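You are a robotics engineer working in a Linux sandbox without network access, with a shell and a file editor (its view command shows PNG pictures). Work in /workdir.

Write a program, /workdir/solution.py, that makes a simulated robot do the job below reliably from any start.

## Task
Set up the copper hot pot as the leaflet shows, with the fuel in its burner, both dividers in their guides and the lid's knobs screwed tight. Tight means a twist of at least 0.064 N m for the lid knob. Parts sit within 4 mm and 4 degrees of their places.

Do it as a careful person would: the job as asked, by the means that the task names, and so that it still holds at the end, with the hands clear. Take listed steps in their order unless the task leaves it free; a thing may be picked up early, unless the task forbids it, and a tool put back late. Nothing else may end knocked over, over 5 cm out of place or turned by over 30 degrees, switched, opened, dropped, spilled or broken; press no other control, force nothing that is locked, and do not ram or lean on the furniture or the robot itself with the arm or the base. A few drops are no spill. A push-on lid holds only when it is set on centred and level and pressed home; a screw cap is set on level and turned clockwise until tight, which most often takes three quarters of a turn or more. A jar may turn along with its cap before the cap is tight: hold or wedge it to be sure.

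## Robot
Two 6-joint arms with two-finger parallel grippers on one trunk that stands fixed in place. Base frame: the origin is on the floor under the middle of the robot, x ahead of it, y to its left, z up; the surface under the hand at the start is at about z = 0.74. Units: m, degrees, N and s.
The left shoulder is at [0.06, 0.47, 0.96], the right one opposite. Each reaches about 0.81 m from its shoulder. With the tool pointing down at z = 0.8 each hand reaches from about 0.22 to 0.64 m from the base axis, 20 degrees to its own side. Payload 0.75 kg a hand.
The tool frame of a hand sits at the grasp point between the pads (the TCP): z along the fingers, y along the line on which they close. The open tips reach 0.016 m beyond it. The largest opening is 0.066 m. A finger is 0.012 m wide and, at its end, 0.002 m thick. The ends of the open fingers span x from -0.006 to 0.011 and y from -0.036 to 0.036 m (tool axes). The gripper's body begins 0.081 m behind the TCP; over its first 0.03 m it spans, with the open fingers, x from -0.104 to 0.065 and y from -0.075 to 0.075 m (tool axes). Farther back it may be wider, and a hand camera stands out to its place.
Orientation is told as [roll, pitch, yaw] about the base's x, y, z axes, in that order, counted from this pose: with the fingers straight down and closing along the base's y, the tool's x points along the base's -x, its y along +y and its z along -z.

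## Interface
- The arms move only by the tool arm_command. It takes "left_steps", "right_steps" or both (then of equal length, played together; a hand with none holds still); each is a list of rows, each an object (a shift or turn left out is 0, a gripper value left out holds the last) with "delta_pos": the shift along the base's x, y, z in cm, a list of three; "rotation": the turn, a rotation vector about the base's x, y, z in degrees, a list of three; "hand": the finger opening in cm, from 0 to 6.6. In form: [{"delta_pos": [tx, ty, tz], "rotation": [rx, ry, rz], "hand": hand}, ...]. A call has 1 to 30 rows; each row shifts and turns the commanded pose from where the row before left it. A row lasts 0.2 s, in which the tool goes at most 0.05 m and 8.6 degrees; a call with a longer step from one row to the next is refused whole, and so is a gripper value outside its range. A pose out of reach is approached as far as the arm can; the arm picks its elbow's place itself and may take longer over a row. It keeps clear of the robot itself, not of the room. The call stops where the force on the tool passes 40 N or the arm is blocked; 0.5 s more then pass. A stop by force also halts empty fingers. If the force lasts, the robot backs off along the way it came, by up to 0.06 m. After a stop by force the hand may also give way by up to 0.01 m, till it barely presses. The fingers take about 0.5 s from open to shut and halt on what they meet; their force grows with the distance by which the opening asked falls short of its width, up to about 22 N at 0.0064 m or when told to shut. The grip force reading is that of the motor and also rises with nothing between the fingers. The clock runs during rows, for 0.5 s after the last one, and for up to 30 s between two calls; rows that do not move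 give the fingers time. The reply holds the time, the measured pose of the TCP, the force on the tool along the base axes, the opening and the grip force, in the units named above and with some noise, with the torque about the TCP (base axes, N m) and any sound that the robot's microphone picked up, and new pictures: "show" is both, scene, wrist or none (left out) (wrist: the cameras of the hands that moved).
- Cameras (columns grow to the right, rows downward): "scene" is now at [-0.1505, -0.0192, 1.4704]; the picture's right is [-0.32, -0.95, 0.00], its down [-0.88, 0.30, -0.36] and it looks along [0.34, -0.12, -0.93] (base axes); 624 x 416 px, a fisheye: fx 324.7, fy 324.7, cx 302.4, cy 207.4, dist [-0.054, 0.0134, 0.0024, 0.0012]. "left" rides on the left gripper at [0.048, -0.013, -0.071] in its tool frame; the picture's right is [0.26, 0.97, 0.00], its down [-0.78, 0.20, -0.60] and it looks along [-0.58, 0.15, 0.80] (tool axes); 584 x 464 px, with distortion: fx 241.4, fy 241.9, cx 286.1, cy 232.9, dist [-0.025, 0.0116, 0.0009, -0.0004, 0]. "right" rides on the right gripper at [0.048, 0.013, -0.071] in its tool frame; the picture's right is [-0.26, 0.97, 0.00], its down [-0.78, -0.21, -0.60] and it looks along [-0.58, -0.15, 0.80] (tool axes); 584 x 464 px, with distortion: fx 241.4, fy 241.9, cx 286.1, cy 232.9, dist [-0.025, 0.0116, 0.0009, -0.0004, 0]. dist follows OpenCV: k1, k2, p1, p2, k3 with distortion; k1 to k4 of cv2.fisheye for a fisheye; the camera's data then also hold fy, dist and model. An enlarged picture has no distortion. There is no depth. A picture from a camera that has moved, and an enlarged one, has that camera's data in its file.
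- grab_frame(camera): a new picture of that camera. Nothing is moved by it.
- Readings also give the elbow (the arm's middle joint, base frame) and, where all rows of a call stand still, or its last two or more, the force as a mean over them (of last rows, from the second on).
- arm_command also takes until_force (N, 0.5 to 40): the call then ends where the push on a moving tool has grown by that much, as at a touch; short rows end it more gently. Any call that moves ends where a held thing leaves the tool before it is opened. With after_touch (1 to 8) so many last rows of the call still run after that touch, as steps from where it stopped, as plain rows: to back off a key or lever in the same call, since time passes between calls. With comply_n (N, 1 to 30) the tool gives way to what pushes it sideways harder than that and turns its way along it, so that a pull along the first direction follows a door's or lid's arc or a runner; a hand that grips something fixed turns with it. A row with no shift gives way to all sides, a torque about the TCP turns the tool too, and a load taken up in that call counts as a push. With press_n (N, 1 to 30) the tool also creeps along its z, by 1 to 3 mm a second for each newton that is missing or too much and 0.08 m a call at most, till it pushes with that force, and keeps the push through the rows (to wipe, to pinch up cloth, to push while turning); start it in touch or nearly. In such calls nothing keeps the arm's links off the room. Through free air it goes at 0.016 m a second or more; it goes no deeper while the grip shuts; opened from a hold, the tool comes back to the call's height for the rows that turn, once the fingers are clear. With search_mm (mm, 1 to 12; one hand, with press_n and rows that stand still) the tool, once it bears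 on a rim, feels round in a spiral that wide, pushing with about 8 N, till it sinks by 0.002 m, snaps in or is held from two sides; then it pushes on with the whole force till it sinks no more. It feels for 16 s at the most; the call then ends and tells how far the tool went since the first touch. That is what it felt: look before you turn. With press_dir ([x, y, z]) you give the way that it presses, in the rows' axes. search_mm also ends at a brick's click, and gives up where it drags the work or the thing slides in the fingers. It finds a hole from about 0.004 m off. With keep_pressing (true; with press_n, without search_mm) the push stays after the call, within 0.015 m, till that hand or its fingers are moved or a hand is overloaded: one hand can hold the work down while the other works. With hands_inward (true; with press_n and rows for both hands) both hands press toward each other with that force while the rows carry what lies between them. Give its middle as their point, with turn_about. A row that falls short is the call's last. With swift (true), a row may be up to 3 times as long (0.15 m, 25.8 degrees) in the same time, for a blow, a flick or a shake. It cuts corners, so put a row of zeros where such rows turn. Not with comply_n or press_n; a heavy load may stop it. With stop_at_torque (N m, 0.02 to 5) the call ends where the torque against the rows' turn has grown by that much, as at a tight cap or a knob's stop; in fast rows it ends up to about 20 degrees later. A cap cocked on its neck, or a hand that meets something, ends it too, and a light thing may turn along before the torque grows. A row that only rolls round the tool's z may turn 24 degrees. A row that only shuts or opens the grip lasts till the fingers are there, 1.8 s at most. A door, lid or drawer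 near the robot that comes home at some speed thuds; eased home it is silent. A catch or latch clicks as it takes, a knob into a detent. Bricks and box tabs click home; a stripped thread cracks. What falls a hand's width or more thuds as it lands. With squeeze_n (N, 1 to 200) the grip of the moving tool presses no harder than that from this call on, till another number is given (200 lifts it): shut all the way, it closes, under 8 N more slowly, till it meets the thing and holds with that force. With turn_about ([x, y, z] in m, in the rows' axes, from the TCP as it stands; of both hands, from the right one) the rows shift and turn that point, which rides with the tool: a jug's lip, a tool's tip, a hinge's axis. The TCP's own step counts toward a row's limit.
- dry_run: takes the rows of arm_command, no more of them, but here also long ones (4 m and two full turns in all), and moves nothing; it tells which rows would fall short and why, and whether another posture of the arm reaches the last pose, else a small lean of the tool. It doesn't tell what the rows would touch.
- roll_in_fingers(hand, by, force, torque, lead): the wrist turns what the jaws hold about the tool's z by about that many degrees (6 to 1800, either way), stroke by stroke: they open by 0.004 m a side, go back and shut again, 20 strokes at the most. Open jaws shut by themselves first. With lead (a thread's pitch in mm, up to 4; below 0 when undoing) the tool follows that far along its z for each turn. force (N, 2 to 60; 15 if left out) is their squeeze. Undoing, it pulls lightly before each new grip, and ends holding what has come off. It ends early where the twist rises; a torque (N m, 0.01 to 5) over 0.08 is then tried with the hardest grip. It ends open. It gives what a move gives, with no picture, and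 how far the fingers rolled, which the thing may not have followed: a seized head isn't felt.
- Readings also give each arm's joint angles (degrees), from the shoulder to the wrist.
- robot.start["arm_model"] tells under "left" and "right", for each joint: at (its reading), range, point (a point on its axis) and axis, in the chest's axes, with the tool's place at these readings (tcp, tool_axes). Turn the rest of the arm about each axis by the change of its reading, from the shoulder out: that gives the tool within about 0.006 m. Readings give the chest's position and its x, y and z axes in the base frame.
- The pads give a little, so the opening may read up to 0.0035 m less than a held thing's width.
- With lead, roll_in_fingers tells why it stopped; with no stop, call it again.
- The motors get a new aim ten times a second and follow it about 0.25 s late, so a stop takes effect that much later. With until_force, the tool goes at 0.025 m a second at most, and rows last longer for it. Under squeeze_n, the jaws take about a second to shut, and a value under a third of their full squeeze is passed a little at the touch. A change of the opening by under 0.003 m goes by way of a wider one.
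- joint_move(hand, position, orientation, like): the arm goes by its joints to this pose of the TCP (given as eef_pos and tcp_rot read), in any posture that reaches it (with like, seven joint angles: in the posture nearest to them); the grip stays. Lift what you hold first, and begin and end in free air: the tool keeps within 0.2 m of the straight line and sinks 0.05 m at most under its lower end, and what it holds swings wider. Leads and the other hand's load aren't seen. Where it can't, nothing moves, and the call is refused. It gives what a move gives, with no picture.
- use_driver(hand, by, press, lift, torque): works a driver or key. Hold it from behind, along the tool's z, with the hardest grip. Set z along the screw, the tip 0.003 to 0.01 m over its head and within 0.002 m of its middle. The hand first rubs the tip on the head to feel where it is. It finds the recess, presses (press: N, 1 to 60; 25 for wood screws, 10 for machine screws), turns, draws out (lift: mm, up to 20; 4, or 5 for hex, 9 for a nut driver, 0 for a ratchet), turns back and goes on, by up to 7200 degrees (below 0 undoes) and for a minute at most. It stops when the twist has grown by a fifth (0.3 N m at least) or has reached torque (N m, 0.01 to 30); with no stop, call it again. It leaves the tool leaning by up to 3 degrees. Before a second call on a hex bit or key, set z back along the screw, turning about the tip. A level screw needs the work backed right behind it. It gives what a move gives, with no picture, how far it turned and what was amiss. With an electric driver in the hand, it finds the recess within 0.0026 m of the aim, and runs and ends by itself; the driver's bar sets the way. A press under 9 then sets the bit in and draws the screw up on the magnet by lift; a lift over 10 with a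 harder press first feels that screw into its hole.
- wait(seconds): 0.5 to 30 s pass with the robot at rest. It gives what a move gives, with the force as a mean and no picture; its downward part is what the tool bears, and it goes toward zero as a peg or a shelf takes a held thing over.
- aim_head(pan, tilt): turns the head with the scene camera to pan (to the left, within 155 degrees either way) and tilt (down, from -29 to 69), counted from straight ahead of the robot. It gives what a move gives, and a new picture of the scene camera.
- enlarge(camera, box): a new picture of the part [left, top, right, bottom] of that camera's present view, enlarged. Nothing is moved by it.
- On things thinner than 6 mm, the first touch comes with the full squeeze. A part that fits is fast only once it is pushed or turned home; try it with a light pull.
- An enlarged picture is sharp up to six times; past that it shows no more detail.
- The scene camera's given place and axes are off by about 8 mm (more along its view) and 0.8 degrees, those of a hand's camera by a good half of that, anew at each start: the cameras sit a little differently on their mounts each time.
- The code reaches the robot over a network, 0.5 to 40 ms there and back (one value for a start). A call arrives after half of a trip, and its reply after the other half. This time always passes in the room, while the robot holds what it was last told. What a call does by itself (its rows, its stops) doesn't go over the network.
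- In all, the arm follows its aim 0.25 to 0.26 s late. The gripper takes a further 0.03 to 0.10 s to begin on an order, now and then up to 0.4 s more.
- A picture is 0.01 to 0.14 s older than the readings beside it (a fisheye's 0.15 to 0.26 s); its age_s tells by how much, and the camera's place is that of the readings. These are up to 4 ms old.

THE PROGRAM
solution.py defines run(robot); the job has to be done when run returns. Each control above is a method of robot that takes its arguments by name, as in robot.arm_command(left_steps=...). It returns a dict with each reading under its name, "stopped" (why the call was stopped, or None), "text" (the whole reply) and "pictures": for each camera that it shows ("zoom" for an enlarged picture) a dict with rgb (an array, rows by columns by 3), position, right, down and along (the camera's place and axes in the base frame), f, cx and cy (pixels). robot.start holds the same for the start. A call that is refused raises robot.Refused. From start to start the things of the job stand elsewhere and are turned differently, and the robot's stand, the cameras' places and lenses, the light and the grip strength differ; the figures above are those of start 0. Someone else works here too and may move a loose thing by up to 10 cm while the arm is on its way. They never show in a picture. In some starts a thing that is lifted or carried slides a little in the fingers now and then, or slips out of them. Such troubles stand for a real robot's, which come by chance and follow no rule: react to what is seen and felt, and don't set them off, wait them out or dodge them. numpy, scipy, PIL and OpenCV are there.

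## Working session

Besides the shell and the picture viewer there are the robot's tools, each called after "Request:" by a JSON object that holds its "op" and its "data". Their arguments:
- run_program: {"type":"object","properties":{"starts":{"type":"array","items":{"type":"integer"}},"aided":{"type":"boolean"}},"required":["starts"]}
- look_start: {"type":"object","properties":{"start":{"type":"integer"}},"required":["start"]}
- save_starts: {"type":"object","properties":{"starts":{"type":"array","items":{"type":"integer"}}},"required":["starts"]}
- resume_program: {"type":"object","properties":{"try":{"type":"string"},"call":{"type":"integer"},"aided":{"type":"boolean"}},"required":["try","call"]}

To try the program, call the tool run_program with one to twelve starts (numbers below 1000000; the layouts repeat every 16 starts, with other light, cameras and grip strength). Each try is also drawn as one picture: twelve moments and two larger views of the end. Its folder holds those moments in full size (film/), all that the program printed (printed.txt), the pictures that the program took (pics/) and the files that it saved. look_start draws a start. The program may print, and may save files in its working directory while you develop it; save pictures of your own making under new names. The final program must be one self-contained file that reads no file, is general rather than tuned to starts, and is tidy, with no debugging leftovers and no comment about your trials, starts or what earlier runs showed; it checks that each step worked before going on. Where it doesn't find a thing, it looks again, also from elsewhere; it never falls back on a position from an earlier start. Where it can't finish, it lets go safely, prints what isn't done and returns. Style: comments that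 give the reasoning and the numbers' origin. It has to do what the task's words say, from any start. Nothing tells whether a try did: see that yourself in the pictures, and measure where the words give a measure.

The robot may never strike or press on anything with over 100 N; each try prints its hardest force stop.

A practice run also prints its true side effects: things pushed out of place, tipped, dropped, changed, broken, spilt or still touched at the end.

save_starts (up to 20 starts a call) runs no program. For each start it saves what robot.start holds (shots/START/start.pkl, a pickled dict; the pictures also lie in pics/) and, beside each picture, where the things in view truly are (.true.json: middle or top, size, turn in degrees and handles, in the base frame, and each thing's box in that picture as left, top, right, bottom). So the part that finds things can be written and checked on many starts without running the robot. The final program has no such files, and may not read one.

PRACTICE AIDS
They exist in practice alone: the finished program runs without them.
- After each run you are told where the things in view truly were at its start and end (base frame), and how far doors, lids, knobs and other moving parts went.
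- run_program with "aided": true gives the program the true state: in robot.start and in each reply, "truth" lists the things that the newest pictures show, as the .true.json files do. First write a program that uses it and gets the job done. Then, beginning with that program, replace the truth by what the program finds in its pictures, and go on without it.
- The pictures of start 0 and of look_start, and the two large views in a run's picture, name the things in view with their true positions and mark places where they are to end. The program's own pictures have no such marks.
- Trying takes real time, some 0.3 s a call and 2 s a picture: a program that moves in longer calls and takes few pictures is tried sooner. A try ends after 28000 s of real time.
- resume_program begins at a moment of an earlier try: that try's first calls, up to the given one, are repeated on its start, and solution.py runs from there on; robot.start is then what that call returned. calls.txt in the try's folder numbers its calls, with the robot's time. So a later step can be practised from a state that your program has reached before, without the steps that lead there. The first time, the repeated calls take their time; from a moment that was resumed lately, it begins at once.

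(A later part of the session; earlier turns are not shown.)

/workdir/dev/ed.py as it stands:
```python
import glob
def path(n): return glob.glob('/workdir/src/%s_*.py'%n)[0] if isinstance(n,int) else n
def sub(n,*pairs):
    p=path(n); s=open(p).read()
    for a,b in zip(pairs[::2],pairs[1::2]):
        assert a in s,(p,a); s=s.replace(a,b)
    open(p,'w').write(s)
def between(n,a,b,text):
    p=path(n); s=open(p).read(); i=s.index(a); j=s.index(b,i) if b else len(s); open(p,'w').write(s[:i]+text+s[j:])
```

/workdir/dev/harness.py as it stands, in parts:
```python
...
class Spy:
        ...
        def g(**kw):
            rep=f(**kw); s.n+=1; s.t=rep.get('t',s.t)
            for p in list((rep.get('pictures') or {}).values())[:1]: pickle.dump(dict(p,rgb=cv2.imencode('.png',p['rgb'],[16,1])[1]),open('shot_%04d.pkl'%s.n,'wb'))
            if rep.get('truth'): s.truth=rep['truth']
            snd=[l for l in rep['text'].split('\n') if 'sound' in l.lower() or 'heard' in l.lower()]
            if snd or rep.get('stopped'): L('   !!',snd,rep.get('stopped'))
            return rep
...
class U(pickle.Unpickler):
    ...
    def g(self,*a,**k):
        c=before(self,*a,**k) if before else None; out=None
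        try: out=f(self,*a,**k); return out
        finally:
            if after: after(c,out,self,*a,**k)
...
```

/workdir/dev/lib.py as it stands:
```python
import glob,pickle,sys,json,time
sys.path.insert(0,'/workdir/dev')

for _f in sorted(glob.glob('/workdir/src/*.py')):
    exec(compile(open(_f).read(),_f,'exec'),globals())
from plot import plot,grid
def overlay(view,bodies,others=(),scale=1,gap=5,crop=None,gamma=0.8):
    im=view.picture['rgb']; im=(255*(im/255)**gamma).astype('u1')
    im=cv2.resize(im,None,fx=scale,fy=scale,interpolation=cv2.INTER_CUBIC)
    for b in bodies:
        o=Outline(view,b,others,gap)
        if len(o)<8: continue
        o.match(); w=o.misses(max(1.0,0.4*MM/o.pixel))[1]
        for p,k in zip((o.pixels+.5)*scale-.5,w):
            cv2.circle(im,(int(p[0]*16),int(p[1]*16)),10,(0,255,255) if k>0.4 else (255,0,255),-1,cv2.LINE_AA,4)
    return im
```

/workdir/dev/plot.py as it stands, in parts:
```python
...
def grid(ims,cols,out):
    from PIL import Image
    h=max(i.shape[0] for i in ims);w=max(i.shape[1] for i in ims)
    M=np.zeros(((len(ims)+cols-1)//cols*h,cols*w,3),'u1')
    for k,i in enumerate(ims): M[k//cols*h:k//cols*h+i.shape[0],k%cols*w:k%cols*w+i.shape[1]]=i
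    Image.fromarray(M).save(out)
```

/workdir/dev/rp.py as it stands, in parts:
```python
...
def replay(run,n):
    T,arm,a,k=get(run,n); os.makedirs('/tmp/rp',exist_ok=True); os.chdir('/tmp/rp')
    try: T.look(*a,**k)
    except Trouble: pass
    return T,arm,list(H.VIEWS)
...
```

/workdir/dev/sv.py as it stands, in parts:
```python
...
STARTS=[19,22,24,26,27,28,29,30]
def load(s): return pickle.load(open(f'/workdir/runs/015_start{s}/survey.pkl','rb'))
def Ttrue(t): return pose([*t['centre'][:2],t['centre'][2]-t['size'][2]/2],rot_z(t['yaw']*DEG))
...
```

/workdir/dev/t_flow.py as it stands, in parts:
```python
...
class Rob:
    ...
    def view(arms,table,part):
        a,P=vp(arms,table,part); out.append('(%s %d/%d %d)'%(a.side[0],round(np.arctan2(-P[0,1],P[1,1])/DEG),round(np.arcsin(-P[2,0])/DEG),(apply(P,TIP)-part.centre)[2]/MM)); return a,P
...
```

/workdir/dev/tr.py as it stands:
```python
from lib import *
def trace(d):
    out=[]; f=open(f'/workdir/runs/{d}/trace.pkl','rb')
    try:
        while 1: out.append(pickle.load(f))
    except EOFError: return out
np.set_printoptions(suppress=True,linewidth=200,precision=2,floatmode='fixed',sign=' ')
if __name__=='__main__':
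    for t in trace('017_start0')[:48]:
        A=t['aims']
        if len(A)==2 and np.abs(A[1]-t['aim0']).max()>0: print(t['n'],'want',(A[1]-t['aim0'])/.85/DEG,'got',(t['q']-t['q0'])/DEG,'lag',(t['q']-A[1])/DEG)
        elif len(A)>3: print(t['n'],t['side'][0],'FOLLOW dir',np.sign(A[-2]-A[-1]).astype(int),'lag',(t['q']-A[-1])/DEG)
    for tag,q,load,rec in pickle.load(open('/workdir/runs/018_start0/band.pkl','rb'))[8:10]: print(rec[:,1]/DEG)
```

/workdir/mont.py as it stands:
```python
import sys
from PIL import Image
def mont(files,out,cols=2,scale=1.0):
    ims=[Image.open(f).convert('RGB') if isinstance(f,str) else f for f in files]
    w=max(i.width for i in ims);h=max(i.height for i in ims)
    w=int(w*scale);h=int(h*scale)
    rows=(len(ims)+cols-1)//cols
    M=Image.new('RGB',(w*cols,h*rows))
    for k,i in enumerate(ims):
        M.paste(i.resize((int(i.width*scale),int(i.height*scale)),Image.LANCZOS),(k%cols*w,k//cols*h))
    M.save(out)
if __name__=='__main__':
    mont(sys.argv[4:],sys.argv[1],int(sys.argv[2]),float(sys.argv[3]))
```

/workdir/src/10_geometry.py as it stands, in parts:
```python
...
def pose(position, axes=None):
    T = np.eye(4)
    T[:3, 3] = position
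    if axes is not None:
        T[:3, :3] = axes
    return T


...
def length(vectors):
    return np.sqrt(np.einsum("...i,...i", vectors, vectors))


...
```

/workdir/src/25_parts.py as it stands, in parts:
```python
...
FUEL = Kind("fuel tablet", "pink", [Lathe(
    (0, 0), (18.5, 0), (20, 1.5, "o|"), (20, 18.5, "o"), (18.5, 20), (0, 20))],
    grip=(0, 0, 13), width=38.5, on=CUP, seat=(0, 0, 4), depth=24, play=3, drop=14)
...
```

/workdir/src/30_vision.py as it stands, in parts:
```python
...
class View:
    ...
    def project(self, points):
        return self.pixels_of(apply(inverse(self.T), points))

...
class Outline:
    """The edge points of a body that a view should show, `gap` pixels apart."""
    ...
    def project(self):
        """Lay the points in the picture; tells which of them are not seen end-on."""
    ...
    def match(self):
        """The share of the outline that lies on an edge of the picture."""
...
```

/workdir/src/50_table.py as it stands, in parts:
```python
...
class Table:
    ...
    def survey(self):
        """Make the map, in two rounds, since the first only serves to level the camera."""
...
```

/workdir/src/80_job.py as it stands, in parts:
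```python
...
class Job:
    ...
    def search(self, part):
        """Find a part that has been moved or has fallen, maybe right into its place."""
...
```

```bash
cd /workdir; ls runs/024_start41 | grep -v "^pre_\|^shot_\|^truth_\|^state_"; cat > /tmp/b.py <<'E'
import sys; sys.path.insert(0,'/workdir/dev')
from tr import *
for s in (34,36,37,40,41,44):
    tr=trace(f'024_start{s}'); L=[]; seqs=[]
    for t in tr:
        d=(t['aims'][-1]-t['aim0'])/DEG
        if len(t['aims'])==1 and np.abs(d[:5]).max()<1e-6 and d[5]>5:
            L.append((t['n'],d[5],(t['aims'][-1]-t['q'])[5]/DEG,t['torque'][2]))
    L=np.array(L); cuts=np.nonzero(np.diff(L[:,0])>12)[0]+1
    for part in np.split(L,cuts)[:2]:
        li,ha=part[part[:,1]>30],part[part[:,1]<30]
        print(s,int(part[0,0]),'light lag',' '.join('%.1f'%x for x in li[:,2]),'| tq %.2f±%.2f'%(li[:13,3].mean(),li[:13,3].std()))
        print('      hard lag',' '.join('%.1f'%x for x in ha[:14,2]),'| tq',' '.join('%d'%(x*100) for x in ha[:14,3]))
E
python /tmp/b.py
```

```text
calls.txt
film
film.png
log.txt
pics
printed.txt
solution.py
trace.pkl
34 533 light lag 0.9 0.8 0.7 0.8 0.7 0.7 1.1 0.7 0.9 0.9 1.0 0.7 0.6 0.7 0.9 0.8 | tq 0.04±0.03
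      hard lag 1.1 1.0 1.5 1.2 1.6 1.1 1.4 1.2 1.6 1.6 1.5 1.7 1.3 1.6 | tq 9 14 22 19 25 16 30 22 17 30 19 32 18 26
34 673 light lag 0.8 0.6 0.9 0.8 0.5 1.0 0.8 0.5 0.7 1.0 0.5 0.4 0.9 0.7 0.4 0.8 | tq 0.04±0.03
      hard lag 1.0 1.5 1.3 1.0 1.5 1.0 1.4 1.2 1.5 0.8 0.8 0.8 0.0 0.4 | tq 21 18 22 15 26 12 28 13 9 14 18 15 6 2
36 913 light lag 0.1 0.0 -0.1 -0.1 -0.3 -0.1 -0.1 -0.1 -0.0 0.3 -0.1 -0.2 -0.0 0.1 0.1 0.1 | tq 0.02±0.03
      hard lag 0.2 0.3 0.8 0.6 0.7 0.6 0.3 0.6 0.4 0.7 0.6 0.5 0.5 0.5 | tq 16 19 30 26 25 24 17 31 25 34 28 22 25 22
36 1086 light lag -0.0 -0.3 -0.3 -0.3 -0.1 -0.6 -0.5 -1.0 -0.2 -0.5 -0.3 -0.5 -0.4 -0.3 -0.5 -0.1 | tq 0.03±0.03
      hard lag -0.7 -0.2 0.1 0.3 0.5 0.3 0.7 -0.4 -0.2 0.2 0.4 0.7 -0.1 -0.3 | tq 15 19 28 24 28 28 28 18 27 30 32 24 20 -1
37 747 light lag 0.6 0.6 0.3 0.3 0.2 0.4 0.4 0.6 0.6 0.5 0.4 0.4 0.7 0.5 0.7 0.7 | tq 0.04±0.01
      hard lag 0.7 1.2 1.4 1.2 1.4 0.8 1.6 1.4 1.3 1.6 0.9 1.4 1.0 1.7 | tq 16 28 26 27 28 19 37 26 28 30 21 28 17 35
37 923 light lag 0.5 0.5 0.5 0.8 0.4 0.7 0.5 0.7 0.3 0.6 0.9 0.7 0.3 0.5 0.5 0.7 | tq 0.05±0.03
      hard lag 1.1 1.1 1.0 0.9 1.2 1.1 1.4 1.2 1.0 0.9 1.2 0.9 0.3 0.6 | tq 16 23 22 16 25 17 27 15 16 17 21 9 3 5
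40 620 light lag 0.4 0.4 0.3 0.3 0.4 0.3 0.3 0.2 0.4 0.3 0.5 0.5 0.0 0.4 0.3 0.4 | tq 0.03±0.03
      hard lag 0.5 0.7 0.8 0.5 0.8 0.8 0.8 0.8 0.6 1.1 0.5 0.8 0.8 0.5 | tq 18 15 28 16 18 16 18 20 13 23 12 14 15 15
40 823 light lag -0.0 0.2 0.6 0.4 0.3 0.2 0.3 0.6 0.2 0.4 0.4 0.3 0.2 0.4 0.3 0.4 | tq 0.07±0.03
      hard lag 0.6 1.1 0.6 1.1 0.8 0.8 0.7 0.6 0.8 0.7 0.4 0.7 0.2 0.2 | tq 16 23 14 22 12 23 16 17 17 15 17 28 19 3
41 590 light lag 0.6 0.5 0.6 0.4 0.4 0.3 0.4 0.5 0.2 0.5 0.5 0.4 0.6 0.3 0.4 0.8 | tq 0.05±0.03
      hard lag 1.1 1.1 1.2 1.3 1.2 1.5 1.1 1.7 1.5 1.4 1.6 1.1 1.9 1.1 | tq 16 16 26 23 24 27 15 32 31 24 28 15 33 21
41 828 light lag 0.8 0.5 0.5 0.7 0.5 0.3 0.8 0.6 0.7 0.5 0.5 0.6 0.6 0.9 0.7 0.8 | tq 0.02±0.03
      hard lag 0.9 1.6 2.0 1.7 1.6 1.6 1.3 1.9 1.6 1.9 1.7 1.0 1.1 0.8 | tq 14 17 31 24 27 21 23 28 21 31 22 13 17 5
44 605 light lag 0.8 1.0 0.9 0.8 0.5 0.6 0.6 0.5 0.8 0.9 1.0 0.6 1.0 1.1 0.6 0.9 | tq 0.01±0.03
      hard lag 1.3 1.6 1.6 1.5 1.3 1.2 1.6 1.3 2.1 1.7 1.8 1.5 1.2 1.5 | tq 10 13 10 24 14 21 20 13 28 16 21 17 14 22
44 793 light lag 1.0 1.1 1.1 0.9 1.5 1.0 0.9 1.2 1.0 1.6 1.3 0.9 1.5 1.1 1.3 1.0 | tq 0.03±0.04
      hard lag 1.4 1.6 1.6 1.8 1.8 1.4 1.8 1.8 1.9 1.6 1.6 1.2 1.0 0.2 | tq 12 14 16 21 20 12 23 21 15 20 22 17 4 -3
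```

```bash
cd /workdir; grep -h "check tablet" runs/024_start*/log.txt | cut -c1-130 | awk '{print}' | head -24; grep -B12 -m1 "check tablet" runs/024_start35/log.txt | cut -c1-190
```

```text
122   check tablet at[344.1 60.6 749.8] tilt0.0 lost=0 seated=1 rel[0.3 1.1 0.0] ([0.343, 0.057, 0.76], 0)
119   check tablet at[317.5 50.2 754.2] tilt7.0 lost=0 seated=0 rel[-2.8 3.6 4.5] ([0.317, 0.058, 0.76], 0)
96   check tablet at[472.2 228.2 745.0] tilt0.0 lost=0 seated=0 rel[124.8 314.3 -4.0] ([0.47, 0.241, 0.755], 0)
207   check tablet at[339.6 62.2 749.9] tilt0.0 lost=0 seated=1 rel[-0.4 1.0 0.0] ([0.34, 0.074, 0.76], 0)
169   check tablet at[337.6 60.6 749.9] tilt0.0 lost=0 seated=1 rel[0.4 -0.4 0.0] ([0.344, 0.053, 0.76], 0)
50   check tablet at[369.5 -480.7 797.1] tilt135.7 lost=1 seated=0 rel[-293.3 -310.1 41.9] ([0.41, -0.497, 0.75], 0)
53   check tablet at[387.0 -497.3 783.6] tilt176.1 lost=1 seated=0 rel[-276.0 -327.3 28.9] ([0.41, -0.497, 0.75], 0)
58   check tablet at[386.9 -528.1 782.6] tilt133.4 lost=1 seated=0 rel[-277.0 -358.1 28.0] ([0.41, -0.497, 0.75], 0)
175   check tablet at[347.4 68.8 749.7] tilt0.0 lost=0 seated=1 rel[-1.1 0.5 -0.0] ([0.326, 0.07, 0.76], 0)
95   check tablet at[451.1 249.4 745.0] tilt0.0 lost=0 seated=0 rel[-69.4 -115.2 -3.9] ([0.446, 0.257, 0.755], 0)
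220   check tablet at[342.0 62.8 749.8] tilt0.0 lost=0 seated=1 rel[0.6 -0.3 0.0] ([0.337, 0.071, 0.76], 0)
173   check tablet at[337.2 61.5 750.0] tilt0.0 lost=0 seated=1 rel[0.1 0.6 -0.0] ([0.341, 0.062, 0.76], 0)
151   check tablet at[333.0 58.7 754.8] tilt5.9 lost=0 seated=0 rel[2.1 -4.6 5.0] ([0.333, 0.059, 0.76], 0)
133   check tablet at[331.1 91.3 740.0] tilt0.0 lost=0 seated=0 rel[-58.7 -142.2 -4.7] ([0.335, 0.105, 0.75], 0)
164   check tablet at[331.1 91.3 740.0] tilt0.0 lost=0 seated=0 rel[-58.8 -142.2 -4.7] ([0.335, 0.105, 0.75], 0)
191   check tablet at[331.1 91.3 740.0] tilt0.0 lost=0 seated=0 rel[-58.7 -142.1 -4.9] ([0.335, 0.105, 0.75], 0)
218   check tablet at[331.2 91.4 740.0] tilt0.0 lost=0 seated=0 rel[-58.6 -142.0 -5.0] ([0.335, 0.105, 0.75], 0)
249   check tablet at[331.0 91.3 740.0] tilt0.0 lost=0 seated=0 rel[-58.7 -142.2 -4.8] ([0.335, 0.105, 0.75], 0)
279   check tablet at[331.1 91.3 740.0] tilt0.0 lost=0 seated=0 rel[-58.7 -142.1 -4.9] ([0.335, 0.105, 0.75], 0)
219   check tablet at[304.3 106.1 749.9] tilt0.0 lost=0 seated=1 rel[-0.6 -0.2 -0.0] ([0.302, 0.101, 0.76], 0)
93    look hand[-0.3 0.5 1.5] 0.4d | tablet m0.86 d[0.0 -0.0 -0.1]
95    look hand[-0.4 -0.1 -0.3] 0.1d | tablet m0.87 d[-0.0 0.1 0.1]
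97    look hand[0.1 0.3 0.0] 0.1d | tablet m0.83 d[-0.1 0.1 0.0]
99    settle True 2 [0.6 0.4 0.7] 0.3d
100    grip 0.0 -> 38.3
102    look hand[0.1 0.1 0.1] 0.1d | tablet m0.84 tilt0.2 dh[-0.1 -0.1 -0.0] 0.1d
102   lower tablet on cup 24 [321.9 49.7 750.0]
106    look hand[0.7 0.8 -0.3] 0.2d | cup m0.85/0.79 d[0.1 0.0 -0.0] | tablet m0.80/0.83 tilt0.4 dh[0.1 0.0 -1.0] 0.7d rel[2.4 -0.4 48.6] err[0.4 0.6 -0.4] tt1
109    look hand[-0.1 -0.1 0.3] 0.1d | cup m0.78/0.85 d[-0.0 -0.0 0.0] | tablet m0.85/0.78 tilt0.5 dh[-0.1 0.1 0.4] 0.2d rel[-0.6 -0.0 24.1] err[0.4 -0.0 0.1] tt0
112    look hand[-0.0 0.1 -0.1] 0.1d | cup m0.76/0.82 d[-0.0 0.1 0.1] | tablet m0.82/0.79 tilt0.6 dh[0.0 -0.1 0.0] 0.3d rel[-0.7 -0.6 13.4] err[0.3 0.4 -0.6] tt0
114    grip 51.5 -> 51.4
119    look hand[0.1 0.0 -0.1] 0.1d | tablet m0.60/0.53 d[-3.7 1.1 4.2] | tablet m0.60/0.53 tilt7.0
119   check tablet at[317.5 50.2 754.2] tilt7.0 lost=0 seated=0 rel[-2.8 3.6 4.5] ([0.317, 0.058, 0.76], 0)
```

```bash
cd /workdir; cat > dev/crops.py <<'E'
from rp import *
def crop(view,point,im,half=0.04,out=330):
    k=im.shape[1]/view.size[0]; c=view.project(point)*k; r=half/length(point-view.T[:3,3])*view.focal[0]*k
    return cv2.warpAffine(im,np.array([[1,0,r-c[0]],[0,1,r-c[1]]])*out/(2*r),(out,out),flags=cv2.INTER_AREA)
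def crops(views,part,bodies,screens,half=0.04,out=330):
    return [crop(v,part.centre,overlay(v,bodies,screens,scale=3,gap=3),half,out) for v in views]
E
cat > /tmp/c.py <<'E'
import sys; sys.path.insert(0,'/workdir/dev')
from crops import *
ims=[]
for run,n in (('024_start35',119),('024_start42',151)):
    T,arm,views=replay(run,n); f=T.part(FUEL); c=T.part(CUP)
    ims+=crops(views,f,[],T.screens,.035)
    f.T=c.T@pose(FUEL.seat); ims+=crops(views,f,[f],T.screens,.035); print([Outline(v,f,T.screens).match() for v in views])
grid(ims,4,'/tmp/g.png')
E
python /tmp/c.py
```

```text
119    look hand[0.1 0.0 -0.1] 0.1d | tablet m0.61/0.52 d[-3.6 1.4 4.3] | tablet m0.61/0.52 tilt6.9
[0.6154334109408972, 0.28918524894722136]
151    look hand[0.1 0.1 0.1] 0.1d | tablet m0.64/0.68 d[-3.7 -0.9 4.7] | tablet m0.64/0.68 tilt5.8
[0.5482482114654055, 0.18330171625805075]
```

View /tmp/g.png

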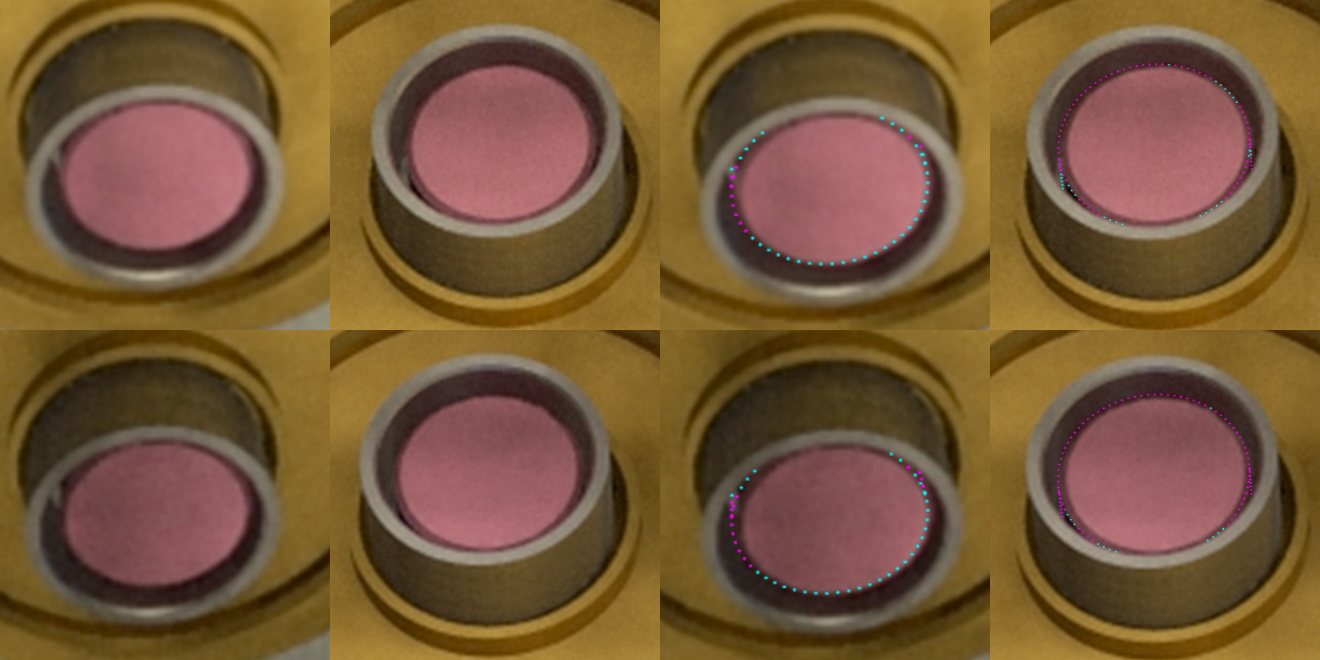

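```bash
cd /workdir; sed -n 1,75p src/20_solids.py; python - <<'E'
import sys; sys.path.insert(0,'/workdir/dev')
from ed import *
sub(25,'(20, 18.5, "o"), (18.5, 20), (0, 20))','(20, 18.5, "o"), (18.5, 20, "o"), (0, 20))')
E
cat > dev/relook.py <<'E'
"""relook.py pattern [run glob]: replay the looks whose log line matches, old and new side by side"""
from rp import *
import re
for d in sorted(glob.glob('/workdir/runs/%s/log.txt'%(sys.argv[2] if len(sys.argv)>2 else '024_*'))):
    run=d.split('/')[-2]; k=0
    for l in open(d):
        if ' look ' in l and re.search(sys.argv[1],l) and k<(int(sys.argv[3]) if len(sys.argv)>3 else 99):
            k+=1; print(run[-2:],'was',' '.join(re.findall(r'm\d[\d./]+',l)[-1:]),end=' | '); replay(run,int(l.split()[0]))
E
python dev/relook.py 'tablet m.* d.*tablet m' '024_*' 2 | cut -c1-130; python dev/relook.py 'tablet m[^|]*$' '024_*3[357]' 7| cut -c1-200 | sed 's/look hand//'
```

```text
# ---------------------------------------------------------------- solids
# Each solid tells its edges as seen from an eye, which sight lines it cuts, and points all
# over its skin. Sizes are given in mm and kept in m.

GRAZE = 0.4 * MM    # a sight line that leaves a solid within this distance only starts on it


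def line_points(a, b, spacing):
    count = int(min(max(length(b - a) / spacing, 2), 40))
    share = (np.arange(count)[:, None] + 0.5) / count
    return a + share * (b - a), np.tile(unit(b - a), (count, 1))


class Lathe:
    """A solid of revolution about an upright axis through (0, y).

    profile: the corners (r, z) anticlockwise round its section. A corner marked "o" shows as a
    circle, one marked "^" only where both of its sides face the eye; at one marked "|" begins
    a side whose outline shows.
    """

    def __init__(self, *profile, y=0.0):
        self.profile = np.array([corner[:2] for corner in profile], float) * MM
        self.rings, self.creases, self.walls = (
            [i for i, corner in enumerate(profile) if mark in "".join(corner[2:])] for mark in "o^|")
        self.axis = np.array([0, y * MM, 0])

    def circle(self, r, z, count, first=0.0):
        a = first + np.arange(count) * 2 * np.pi / count
        c, s = np.cos(a), np.sin(a)
        return np.stack([r * c, r * s, z + 0 * a], 1) + self.axis, np.stack([-s, c, 0 * a], 1)

    def edges(self, eye, spacing):
        eye = eye - self.axis
        bearing, reach = np.arctan2(eye[1], eye[0]), np.hypot(eye[0], eye[1])
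        for i in self.rings + self.creases:
            r, z = self.profile[i]
            points, tangents = self.circle(r, z, int(min(max(2 * np.pi * r / spacing, 12), 200)), bearing)
            if i in self.creases:
                dr, dz = np.diff(self.profile[i - 1:i + 2], axis=0).T
                outward = np.cross(tangents, UP) @ eye - r
                facing = (outward[:, None] * dz > (eye[2] - z) * dr).all(1)
                points, tangents = points[facing], tangents[facing]
            yield points, tangents
        for i in self.walls:
            (r0, z0), (r1, z1) = self.profile[i], self.profile[i + 1]
            cosine = (r0 + (r1 - r0) * (eye[2] - z0) / (z1 - z0)) / (reach + 1e-9)
            for side in (-1, 1) if abs(cosine) < 0.95 else ():
                out = rot_z(bearing + side * np.arccos(cosine))[:, 0]
                yield line_points(self.axis + r0 * out + z0 * UP, self.axis + r1 * out + z1 * UP, spacing)

    def hides(self, points, eye):
        span = length(eye - points)[:, None]
        way, points = (eye - points) / span, points - self.axis
        r0, z0 = self.profile.T
        r1, z1 = np.roll(self.profile, -1, 0).T
        z1 = np.where(np.abs(z1 - z0) < 1e-6, z0 + 1e-6, z1)    # a flat side as a very blunt cone
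        slope = (r1 - r0) / (z1 - z0)
        radius, growth = r0 + slope * (points[:, 2:] - z0), slope * way[:, 2:]
        a = (way[:, :2] ** 2).sum(1)[:, None] - growth ** 2
        b = (way[:, :2] * points[:, :2]).sum(1)[:, None] - radius * growth
        c = (points[:, :2] ** 2).sum(1)[:, None] - radius ** 2
        hidden = np.zeros(len(points), bool)
        with np.errstate(invalid="ignore", divide="ignore"):
            root = np.sqrt(b * b - a * c)
            for t in ((-b - root) / a, (-b + root) / a):
                share = (points[:, 2:] + t * way[:, 2:] - z0) / (z1 - z0)
                hidden |= ((t > GRAZE) & (t < span) & (share >= 0) & (share <= 1)).any(1)
        return hidden

    def skin(self, spacing):
        corners = np.vstack([self.profile, self.profile[:1]])
        section = np.vstack([np.linspace(a, b, int(length(b - a) / spacing) + 1, endpoint=False)
34 was m0.72/0.61 | 122    look hand[-0.1 -0.3 -0.2] 0.1d | tablet m0.75/0.75 d[2.3 0.4 0.2] | tablet m0.75/0.75 tilt0.3
35 was m0.60/0.53 | 119    look hand[0.1 0.0 -0.2] 0.1d | tablet m0.78/0.66 d[-0.3 0.1 0.1] | tablet m0.78/0.66 tilt0.4
36 was m0.77/0.82 | 96    look hand[-0.4 0.7 0.4] 0.5d | tablet m0.68/0.76 d[0.3 0.2 0.3] | tablet m0.68/0.76 tilt0.4
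36 was m0.66/0.58 | 207    look hand[-0.3 -0.2 0.1] 0.1d | tablet m0.76/0.69 d[-0.4 0.0 0.2] | tablet m0.76/0.69 tilt0.5
37 was m0.75/0.52 | 169    look hand[-0.1 -0.3 0.6] 0.3d | tablet m0.79/0.73 d[0.5 0.3 0.4] | tablet m0.79/0.73 tilt0.2
38 was m0.10/0.53 | 50    look hand[-1.4 -0.7 0.7] 0.3d | tablet m0.10/0.53 d[-1.1 1.4 1.3] | tablet m0.10/0.53 tilt135.7
38 was m0.06/0.63 | 53    look hand[0.9 -0.3 0.8] 0.2d | tablet m0.06/0.64 d[2.2 -1.3 -3.6] | tablet m0.06/0.64 tilt175.1
39 was m0.69/0.56 | 175    look hand[0.1 -0.1 0.2] 0.1d | tablet m0.76/0.69 d[-0.6 0.0 0.1] | tablet m0.76/0.69 tilt0.6
40 was m0.84/0.81 | 95    look hand[-0.2 -0.0 0.2] 0.2d | tablet m0.72/0.70 d[0.1 -0.3 0.2] | tablet m0.72/0.70 tilt0.4
40 was m0.73/0.62 | 220    look hand[0.2 0.2 -0.0] 0.1d | tablet m0.76/0.69 d[0.4 -0.8 -0.3] | tablet m0.76/0.69 tilt1.3
41 was m0.75/0.65 | 173    look hand[-0.2 -0.2 0.3] 0.1d | tablet m0.78/0.71 d[-0.4 -0.4 0.1] | tablet m0.78/0.71 tilt0.4
42 was m0.65/0.67 | 151    look hand[0.1 0.1 0.1] 0.1d | tablet m0.79/0.64 d[-0.2 0.3 0.2] | tablet m0.79/0.64 tilt0.4
43 was m0.77/0.75 | 133    look hand[-0.5 -0.6 -0.6] 0.2d | tablet m0.73/0.72 d[0.9 0.1 -0.6] | tablet m0.73/0.72 tilt0.4
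43 was m0.80/0.75 | 164    look hand[-0.2 -0.4 -0.5] 0.1d | tablet m0.72/0.73 d[0.5 0.1 -0.4] | tablet m0.72/0.73 tilt0.4
44 was m0.77/0.69 | 219    look hand[-0.1 0.1 0.3] 0.1d | tablet m0.77/0.70 d[0.6 0.2 0.0] | tablet m0.77/0.70 tilt0.6
35 was m0.86 | 93    [-0.1 0.6 0.5] 0.2d | tablet m0.60 d[0.2 0.2 0.1]
35 was m0.87 | 95    [-0.3 0.0 -1.1] 0.3d | tablet m0.68 d[0.0 0.3 0.2]
35 was m0.83 | 97    [0.3 0.3 -0.8] 0.3d | tablet m0.68 d[-0.1 0.2 0.1]
35 was m0.84 | 102    [0.0 0.0 0.0] 0.0d | tablet m0.67 tilt0.7 dh[0.3 -0.1 -1.1] 0.6d
35 was m0.80/0.83 | 106    [0.5 0.8 -0.4] 0.3d | cup m0.84/0.79 d[0.1 0.0 0.0] | tablet m0.70/0.68 tilt0.2 dh[0.2 0.0 -1.5] 0.5d rel[2.3 -0.4 49.0] err[0.3 0.6 0.0] tt1
35 was m0.85/0.78 | 109    [-0.2 -0.1 0.2] 0.0d | cup m0.77/0.85 d[-0.1 -0.0 0.1] | tablet m0.77/0.73 tilt0.5 dh[0.1 0.1 -0.1] 0.5d rel[-0.6 0.0 24.5] err[0.4 0.0 0.5] tt0
35 was m0.82/0.79 | 112    [-0.1 0.1 -0.2] 0.2d | cup m0.75/0.82 d[-0.1 0.1 0.1] | tablet m0.73/0.65 tilt0.6 dh[0.2 0.1 -0.7] 0.4d rel[-0.7 -0.5 14.1] err[0.3 0.5 0.1] tt0
37 was m0.86 | 145    [0.1 -0.4 0.3] 0.1d | tablet m0.70 d[0.3 0.1 0.1]
37 was m0.87 | 147    [0.1 0.1 -0.5] 0.3d | tablet m0.76 d[-0.1 -0.2 0.1]
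37 was m0.83 | 150    [0.8 0.5 0.1] 0.1d | tablet m0.76 d[-0.3 0.0 0.1]
37 was m0.90 | 154    [-0.1 -0.1 -0.6] 0.1d | tablet m0.78 tilt0.5 dh[0.3 -0.1 -1.0] 0.1d
37 was m0.81/0.85 | 157    [0.2 0.9 0.9] 0.2d | cup m0.67/0.77 d[0.2 0.1 -0.2] | tablet m0.80/0.77 tilt0.8 dh[0.0 -0.0 0.1] 0.3d rel[-0.5 -1.0 42.1] err[-0.5 -0.0 0.1] tt1
37 was m0.85/0.81 | 160    [0.1 -0.0 -0.3] 0.1d | cup m0.73/0.79 d[0.3 0.2 0.0] | tablet m0.79/0.72 tilt0.5 dh[0.1 0.1 -0.3] 0.1d rel[0.6 0.2 28.2] err[-0.4 0.2 0.2] tt0
37 was m0.79/0.80 | 163    [-0.2 0.2 -0.2] 0.1d | cup m0.73/0.77 d[-0.0 0.1 0.1] | tablet m0.76/0.72 tilt0.3 dh[0.1 0.1 -0.4] 0.1d rel[-1.2 -0.6 15.9] err[-0.2 -0.6 -0.1] tt0
```

```bash
cd /workdir; ls runs/024_start38/film runs/024_start38/pics | head -24 | tr '\n' ' '; head -5 runs/024_start38/calls.txt | cut -c1-250; grep -v "look\|settle" runs/024_start38/log.txt | cut -c1-220 | head -20; python mont.py /tmp/g.png 2 1 runs/024_start38/pics/000_scene.png $(ls runs/024_start38/film/* | sed -n '2p;13p;14p')
```

```text
runs/024_start38/film: 00_0s.png 01_6s.png 02_58s.png 03_74s.png 04_97s.png 05_112s.png 06_139s.png 07_163s.png 08_201s.png 09_225s.png 10_268s.png 11_268s.png  runs/024_start38/pics: 000_left.json 000_left.png 000_right.json 000_right.png 000_scene.json 000_scene.png 003_scene.json 003_scene.png 004_scene.json 1 2.9 s joint_move
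2 4.9 s joint_move
3 6.1 s aim_head
4 6.2 s grab_frame
5 6.2 s enlarge
1    !! [] stopped (left hand): the force on the tool passed its limit at 40 N (the readings are from after the stop); the commanded pose is now the measured one
36 SEARCH tablet [404.1 -514.1 740.1]
47   whereabouts 14 [('[370.7 -482.2 795.7]', 134), ('[384.8 -496.0 786.7]', 179)] 2s
50   check tablet at[369.5 -480.7 797.1] tilt135.7 lost=1 seated=0 rel[-293.3 -310.1 41.9] ([0.41, -0.497, 0.75], 0)
53   check tablet at[387.0 -497.3 783.6] tilt176.1 lost=1 seated=0 rel[-276.0 -327.3 28.9] ([0.41, -0.497, 0.75], 0)
53   whereabouts 36 [] 0s
53   whereabouts 70 [] 0s
53   whereabouts 143 [] 0s
55   whereabouts 21 [('[382.9 -527.5 783.7]', 130)] 3s
58   check tablet at[386.9 -528.1 782.6] tilt133.4 lost=1 seated=0 rel[-277.0 -358.1 28.0] ([0.41, -0.497, 0.75], 0)
60   whereabouts 4 [] 0s
62   whereabouts 6 [] 0s
64   whereabouts 10 [] 1s
66   whereabouts 12 [] 0s
68   whereabouts 9 [] 0s
70   whereabouts 9 [] 0s
72   whereabouts 12 [] 0s
74   whereabouts 5 [] 1s
76   whereabouts 9 [] 0s
78   whereabouts 8 [] 0s
```

View /tmp/g.png

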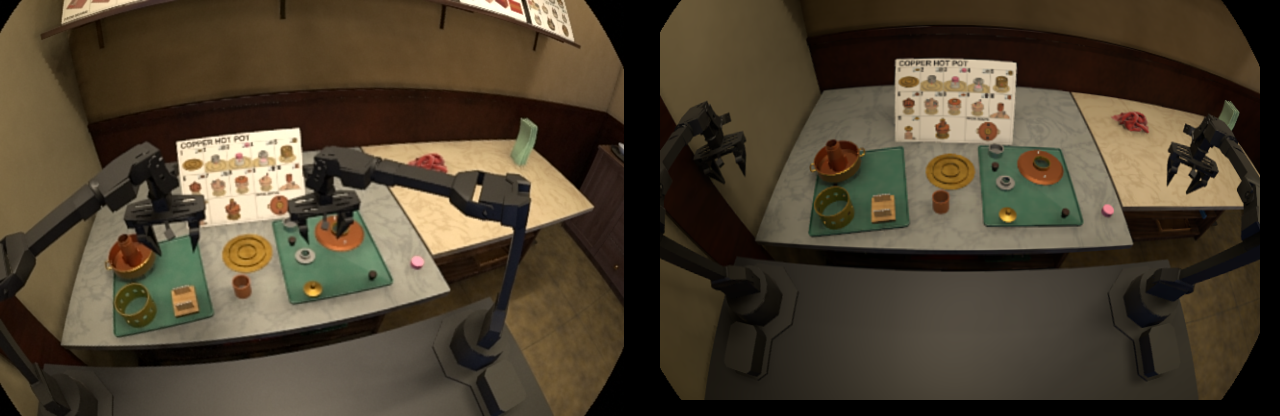

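```bash
cd /workdir; cat dev/sv.py dev/t_survey.py; cat > /tmp/c.py <<'E'
import sys; sys.path.insert(0,'/workdir/dev')
from sv import *
ims=[]
for s in STARTS:
    d=pickle.load(open(f'/workdir/runs/015_start{s}/survey.pkl','rb')); im=d[2]['rgb'][20:290].copy(); im=(255*(im/255)**.7).astype('u1'); im=cv2.resize(im,None,fx=.7,fy=.7,interpolation=cv2.INTER_AREA)
    cv2.putText(im,str(s%16),(200,20),0,.6,(255,255,255),2); ims.append(im)
grid(ims,4,'/tmp/g.png')
E
python /tmp/c.py
```

```text
from lib import *
KN={'base':BASE,'cup':CUP,'tablet':FUEL,'ring':RING,'stand':STAND,'pot':POT,'divider':DIVIDER,'lid':LID,'pipe':PIPE,'cap':CAP,'knob':KNOB}
STARTS=[19,22,24,26,27,28,29,30]
def load(s): return pickle.load(open(f'/workdir/runs/015_start{s}/survey.pkl','rb'))
def Ttrue(t): return pose([*t['centre'][:2],t['centre'][2]-t['size'][2]/2],rot_z(t['yaw']*DEG))
def true_parts(truth): return [Part(KN[t['name'].split()[-1]],Ttrue(t)) for t in truth if t['name'].split()[-1] in KN]
def mosaic(s):
    st,truth,p,tiles,looks=load(s); cam=Body(told_pose(p))
    return overhead([View(t,cam,inverse(cam.T)@told_pose(t)) for t in tiles],(0.14,-0.68),(0.88,0.74)),truth,p
if __name__=='__main__':
    ims=[]
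    for s in STARTS:
        t=time.time(); v,truth,p=mosaic(s); ims.append(cv2.resize(v.picture['rgb'],None,fx=.3,fy=.3,interpolation=cv2.INTER_AREA))
    print(time.time()-t,p['rgb'].shape,p['f'],p['cx'],p['cy'])
    grid(ims,3,'/workdir/pics/m.png')
from sv import *
cams=pickle.load(open('cams015.pkl','rb'))
class Fake:
    def aim_head(s,**k): pass
    def grab_frame(s,camera): return dict(getattr(s,'rep',{}),pictures={camera:s.next})
    def arm_command(s,**k): return dict(s.rep,stopped=None,pictures={'left':s.next,'right':s.next})
def setup(s):
    r=Fake(); r.start,truth,r.next,tiles,looks=load(s); arms=[Arm(r,h) for h in ('left','right')]
    for a in arms: a.hand.T=a.forward(a.rest)
    T=Table(r,arms); H=T.head.T.copy(); T.finder=lambda lo,hi:Finder(overhead([View(t,T.head,inverse(H)@told_pose(t)) for t in tiles],lo,hi))
    T.survey(); return r,T,arms,truth,looks
if __name__=='__main__':
  for s in STARTS[int(sys.argv[1]):int(sys.argv[2])]:
    t0=time.time(); r,T,arms,truth,looks=setup(s); W=cams[s]@inverse(T.head.T); B=true_parts(truth); e=[]
    for p in T.known:
        b=min((b for b in B if b.kind is p.kind),key=lambda b:length(b.at-p.at)); e.append(length(apply(W,p.centre)-b.centre)/MM)
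        if not p.kind.is_round and abs(wrapped(yaw_of(W@p.T)-yaw_of(b.T),np.pi))>1.5*DEG: print('YAW',p.kind.name,wrapped(yaw_of(W@p.T)-yaw_of(b.T),np.pi)/DEG)
    print(s,'lost',[p.kind.name for p in T.parts if p.lost],len(T.trays),len(T.furniture),'tilt %.2f maxerr %.1f'%(tilt_of(W)/DEG,max(e)),'edge %.3f'%(.35-T.into_table([.35,.05])),T.edge[:,0,1].min().round(2),T.edge[:,0,1].max().round(2),'%.0fs'%(time.time()-t0)); t0=time.time(); out=''
    for h,rep,r.next in looks:
        a=arms[h=='right']; a.note(rep); r.rep=rep; T0=a.hand.T; v=T.look(a); d=twist_between(T0,a.hand.T)
        out+='%.2f:%.0f/%.1f '%(matched(outlines_of([(v[0],p) for p in T.known if length(p.at-a.hand.at)<.4],T.screens)),length(d[:3])/MM,length(d[3:])/DEG)
    print('   ',out,'%.0fs'%(time.time()-t0))
```

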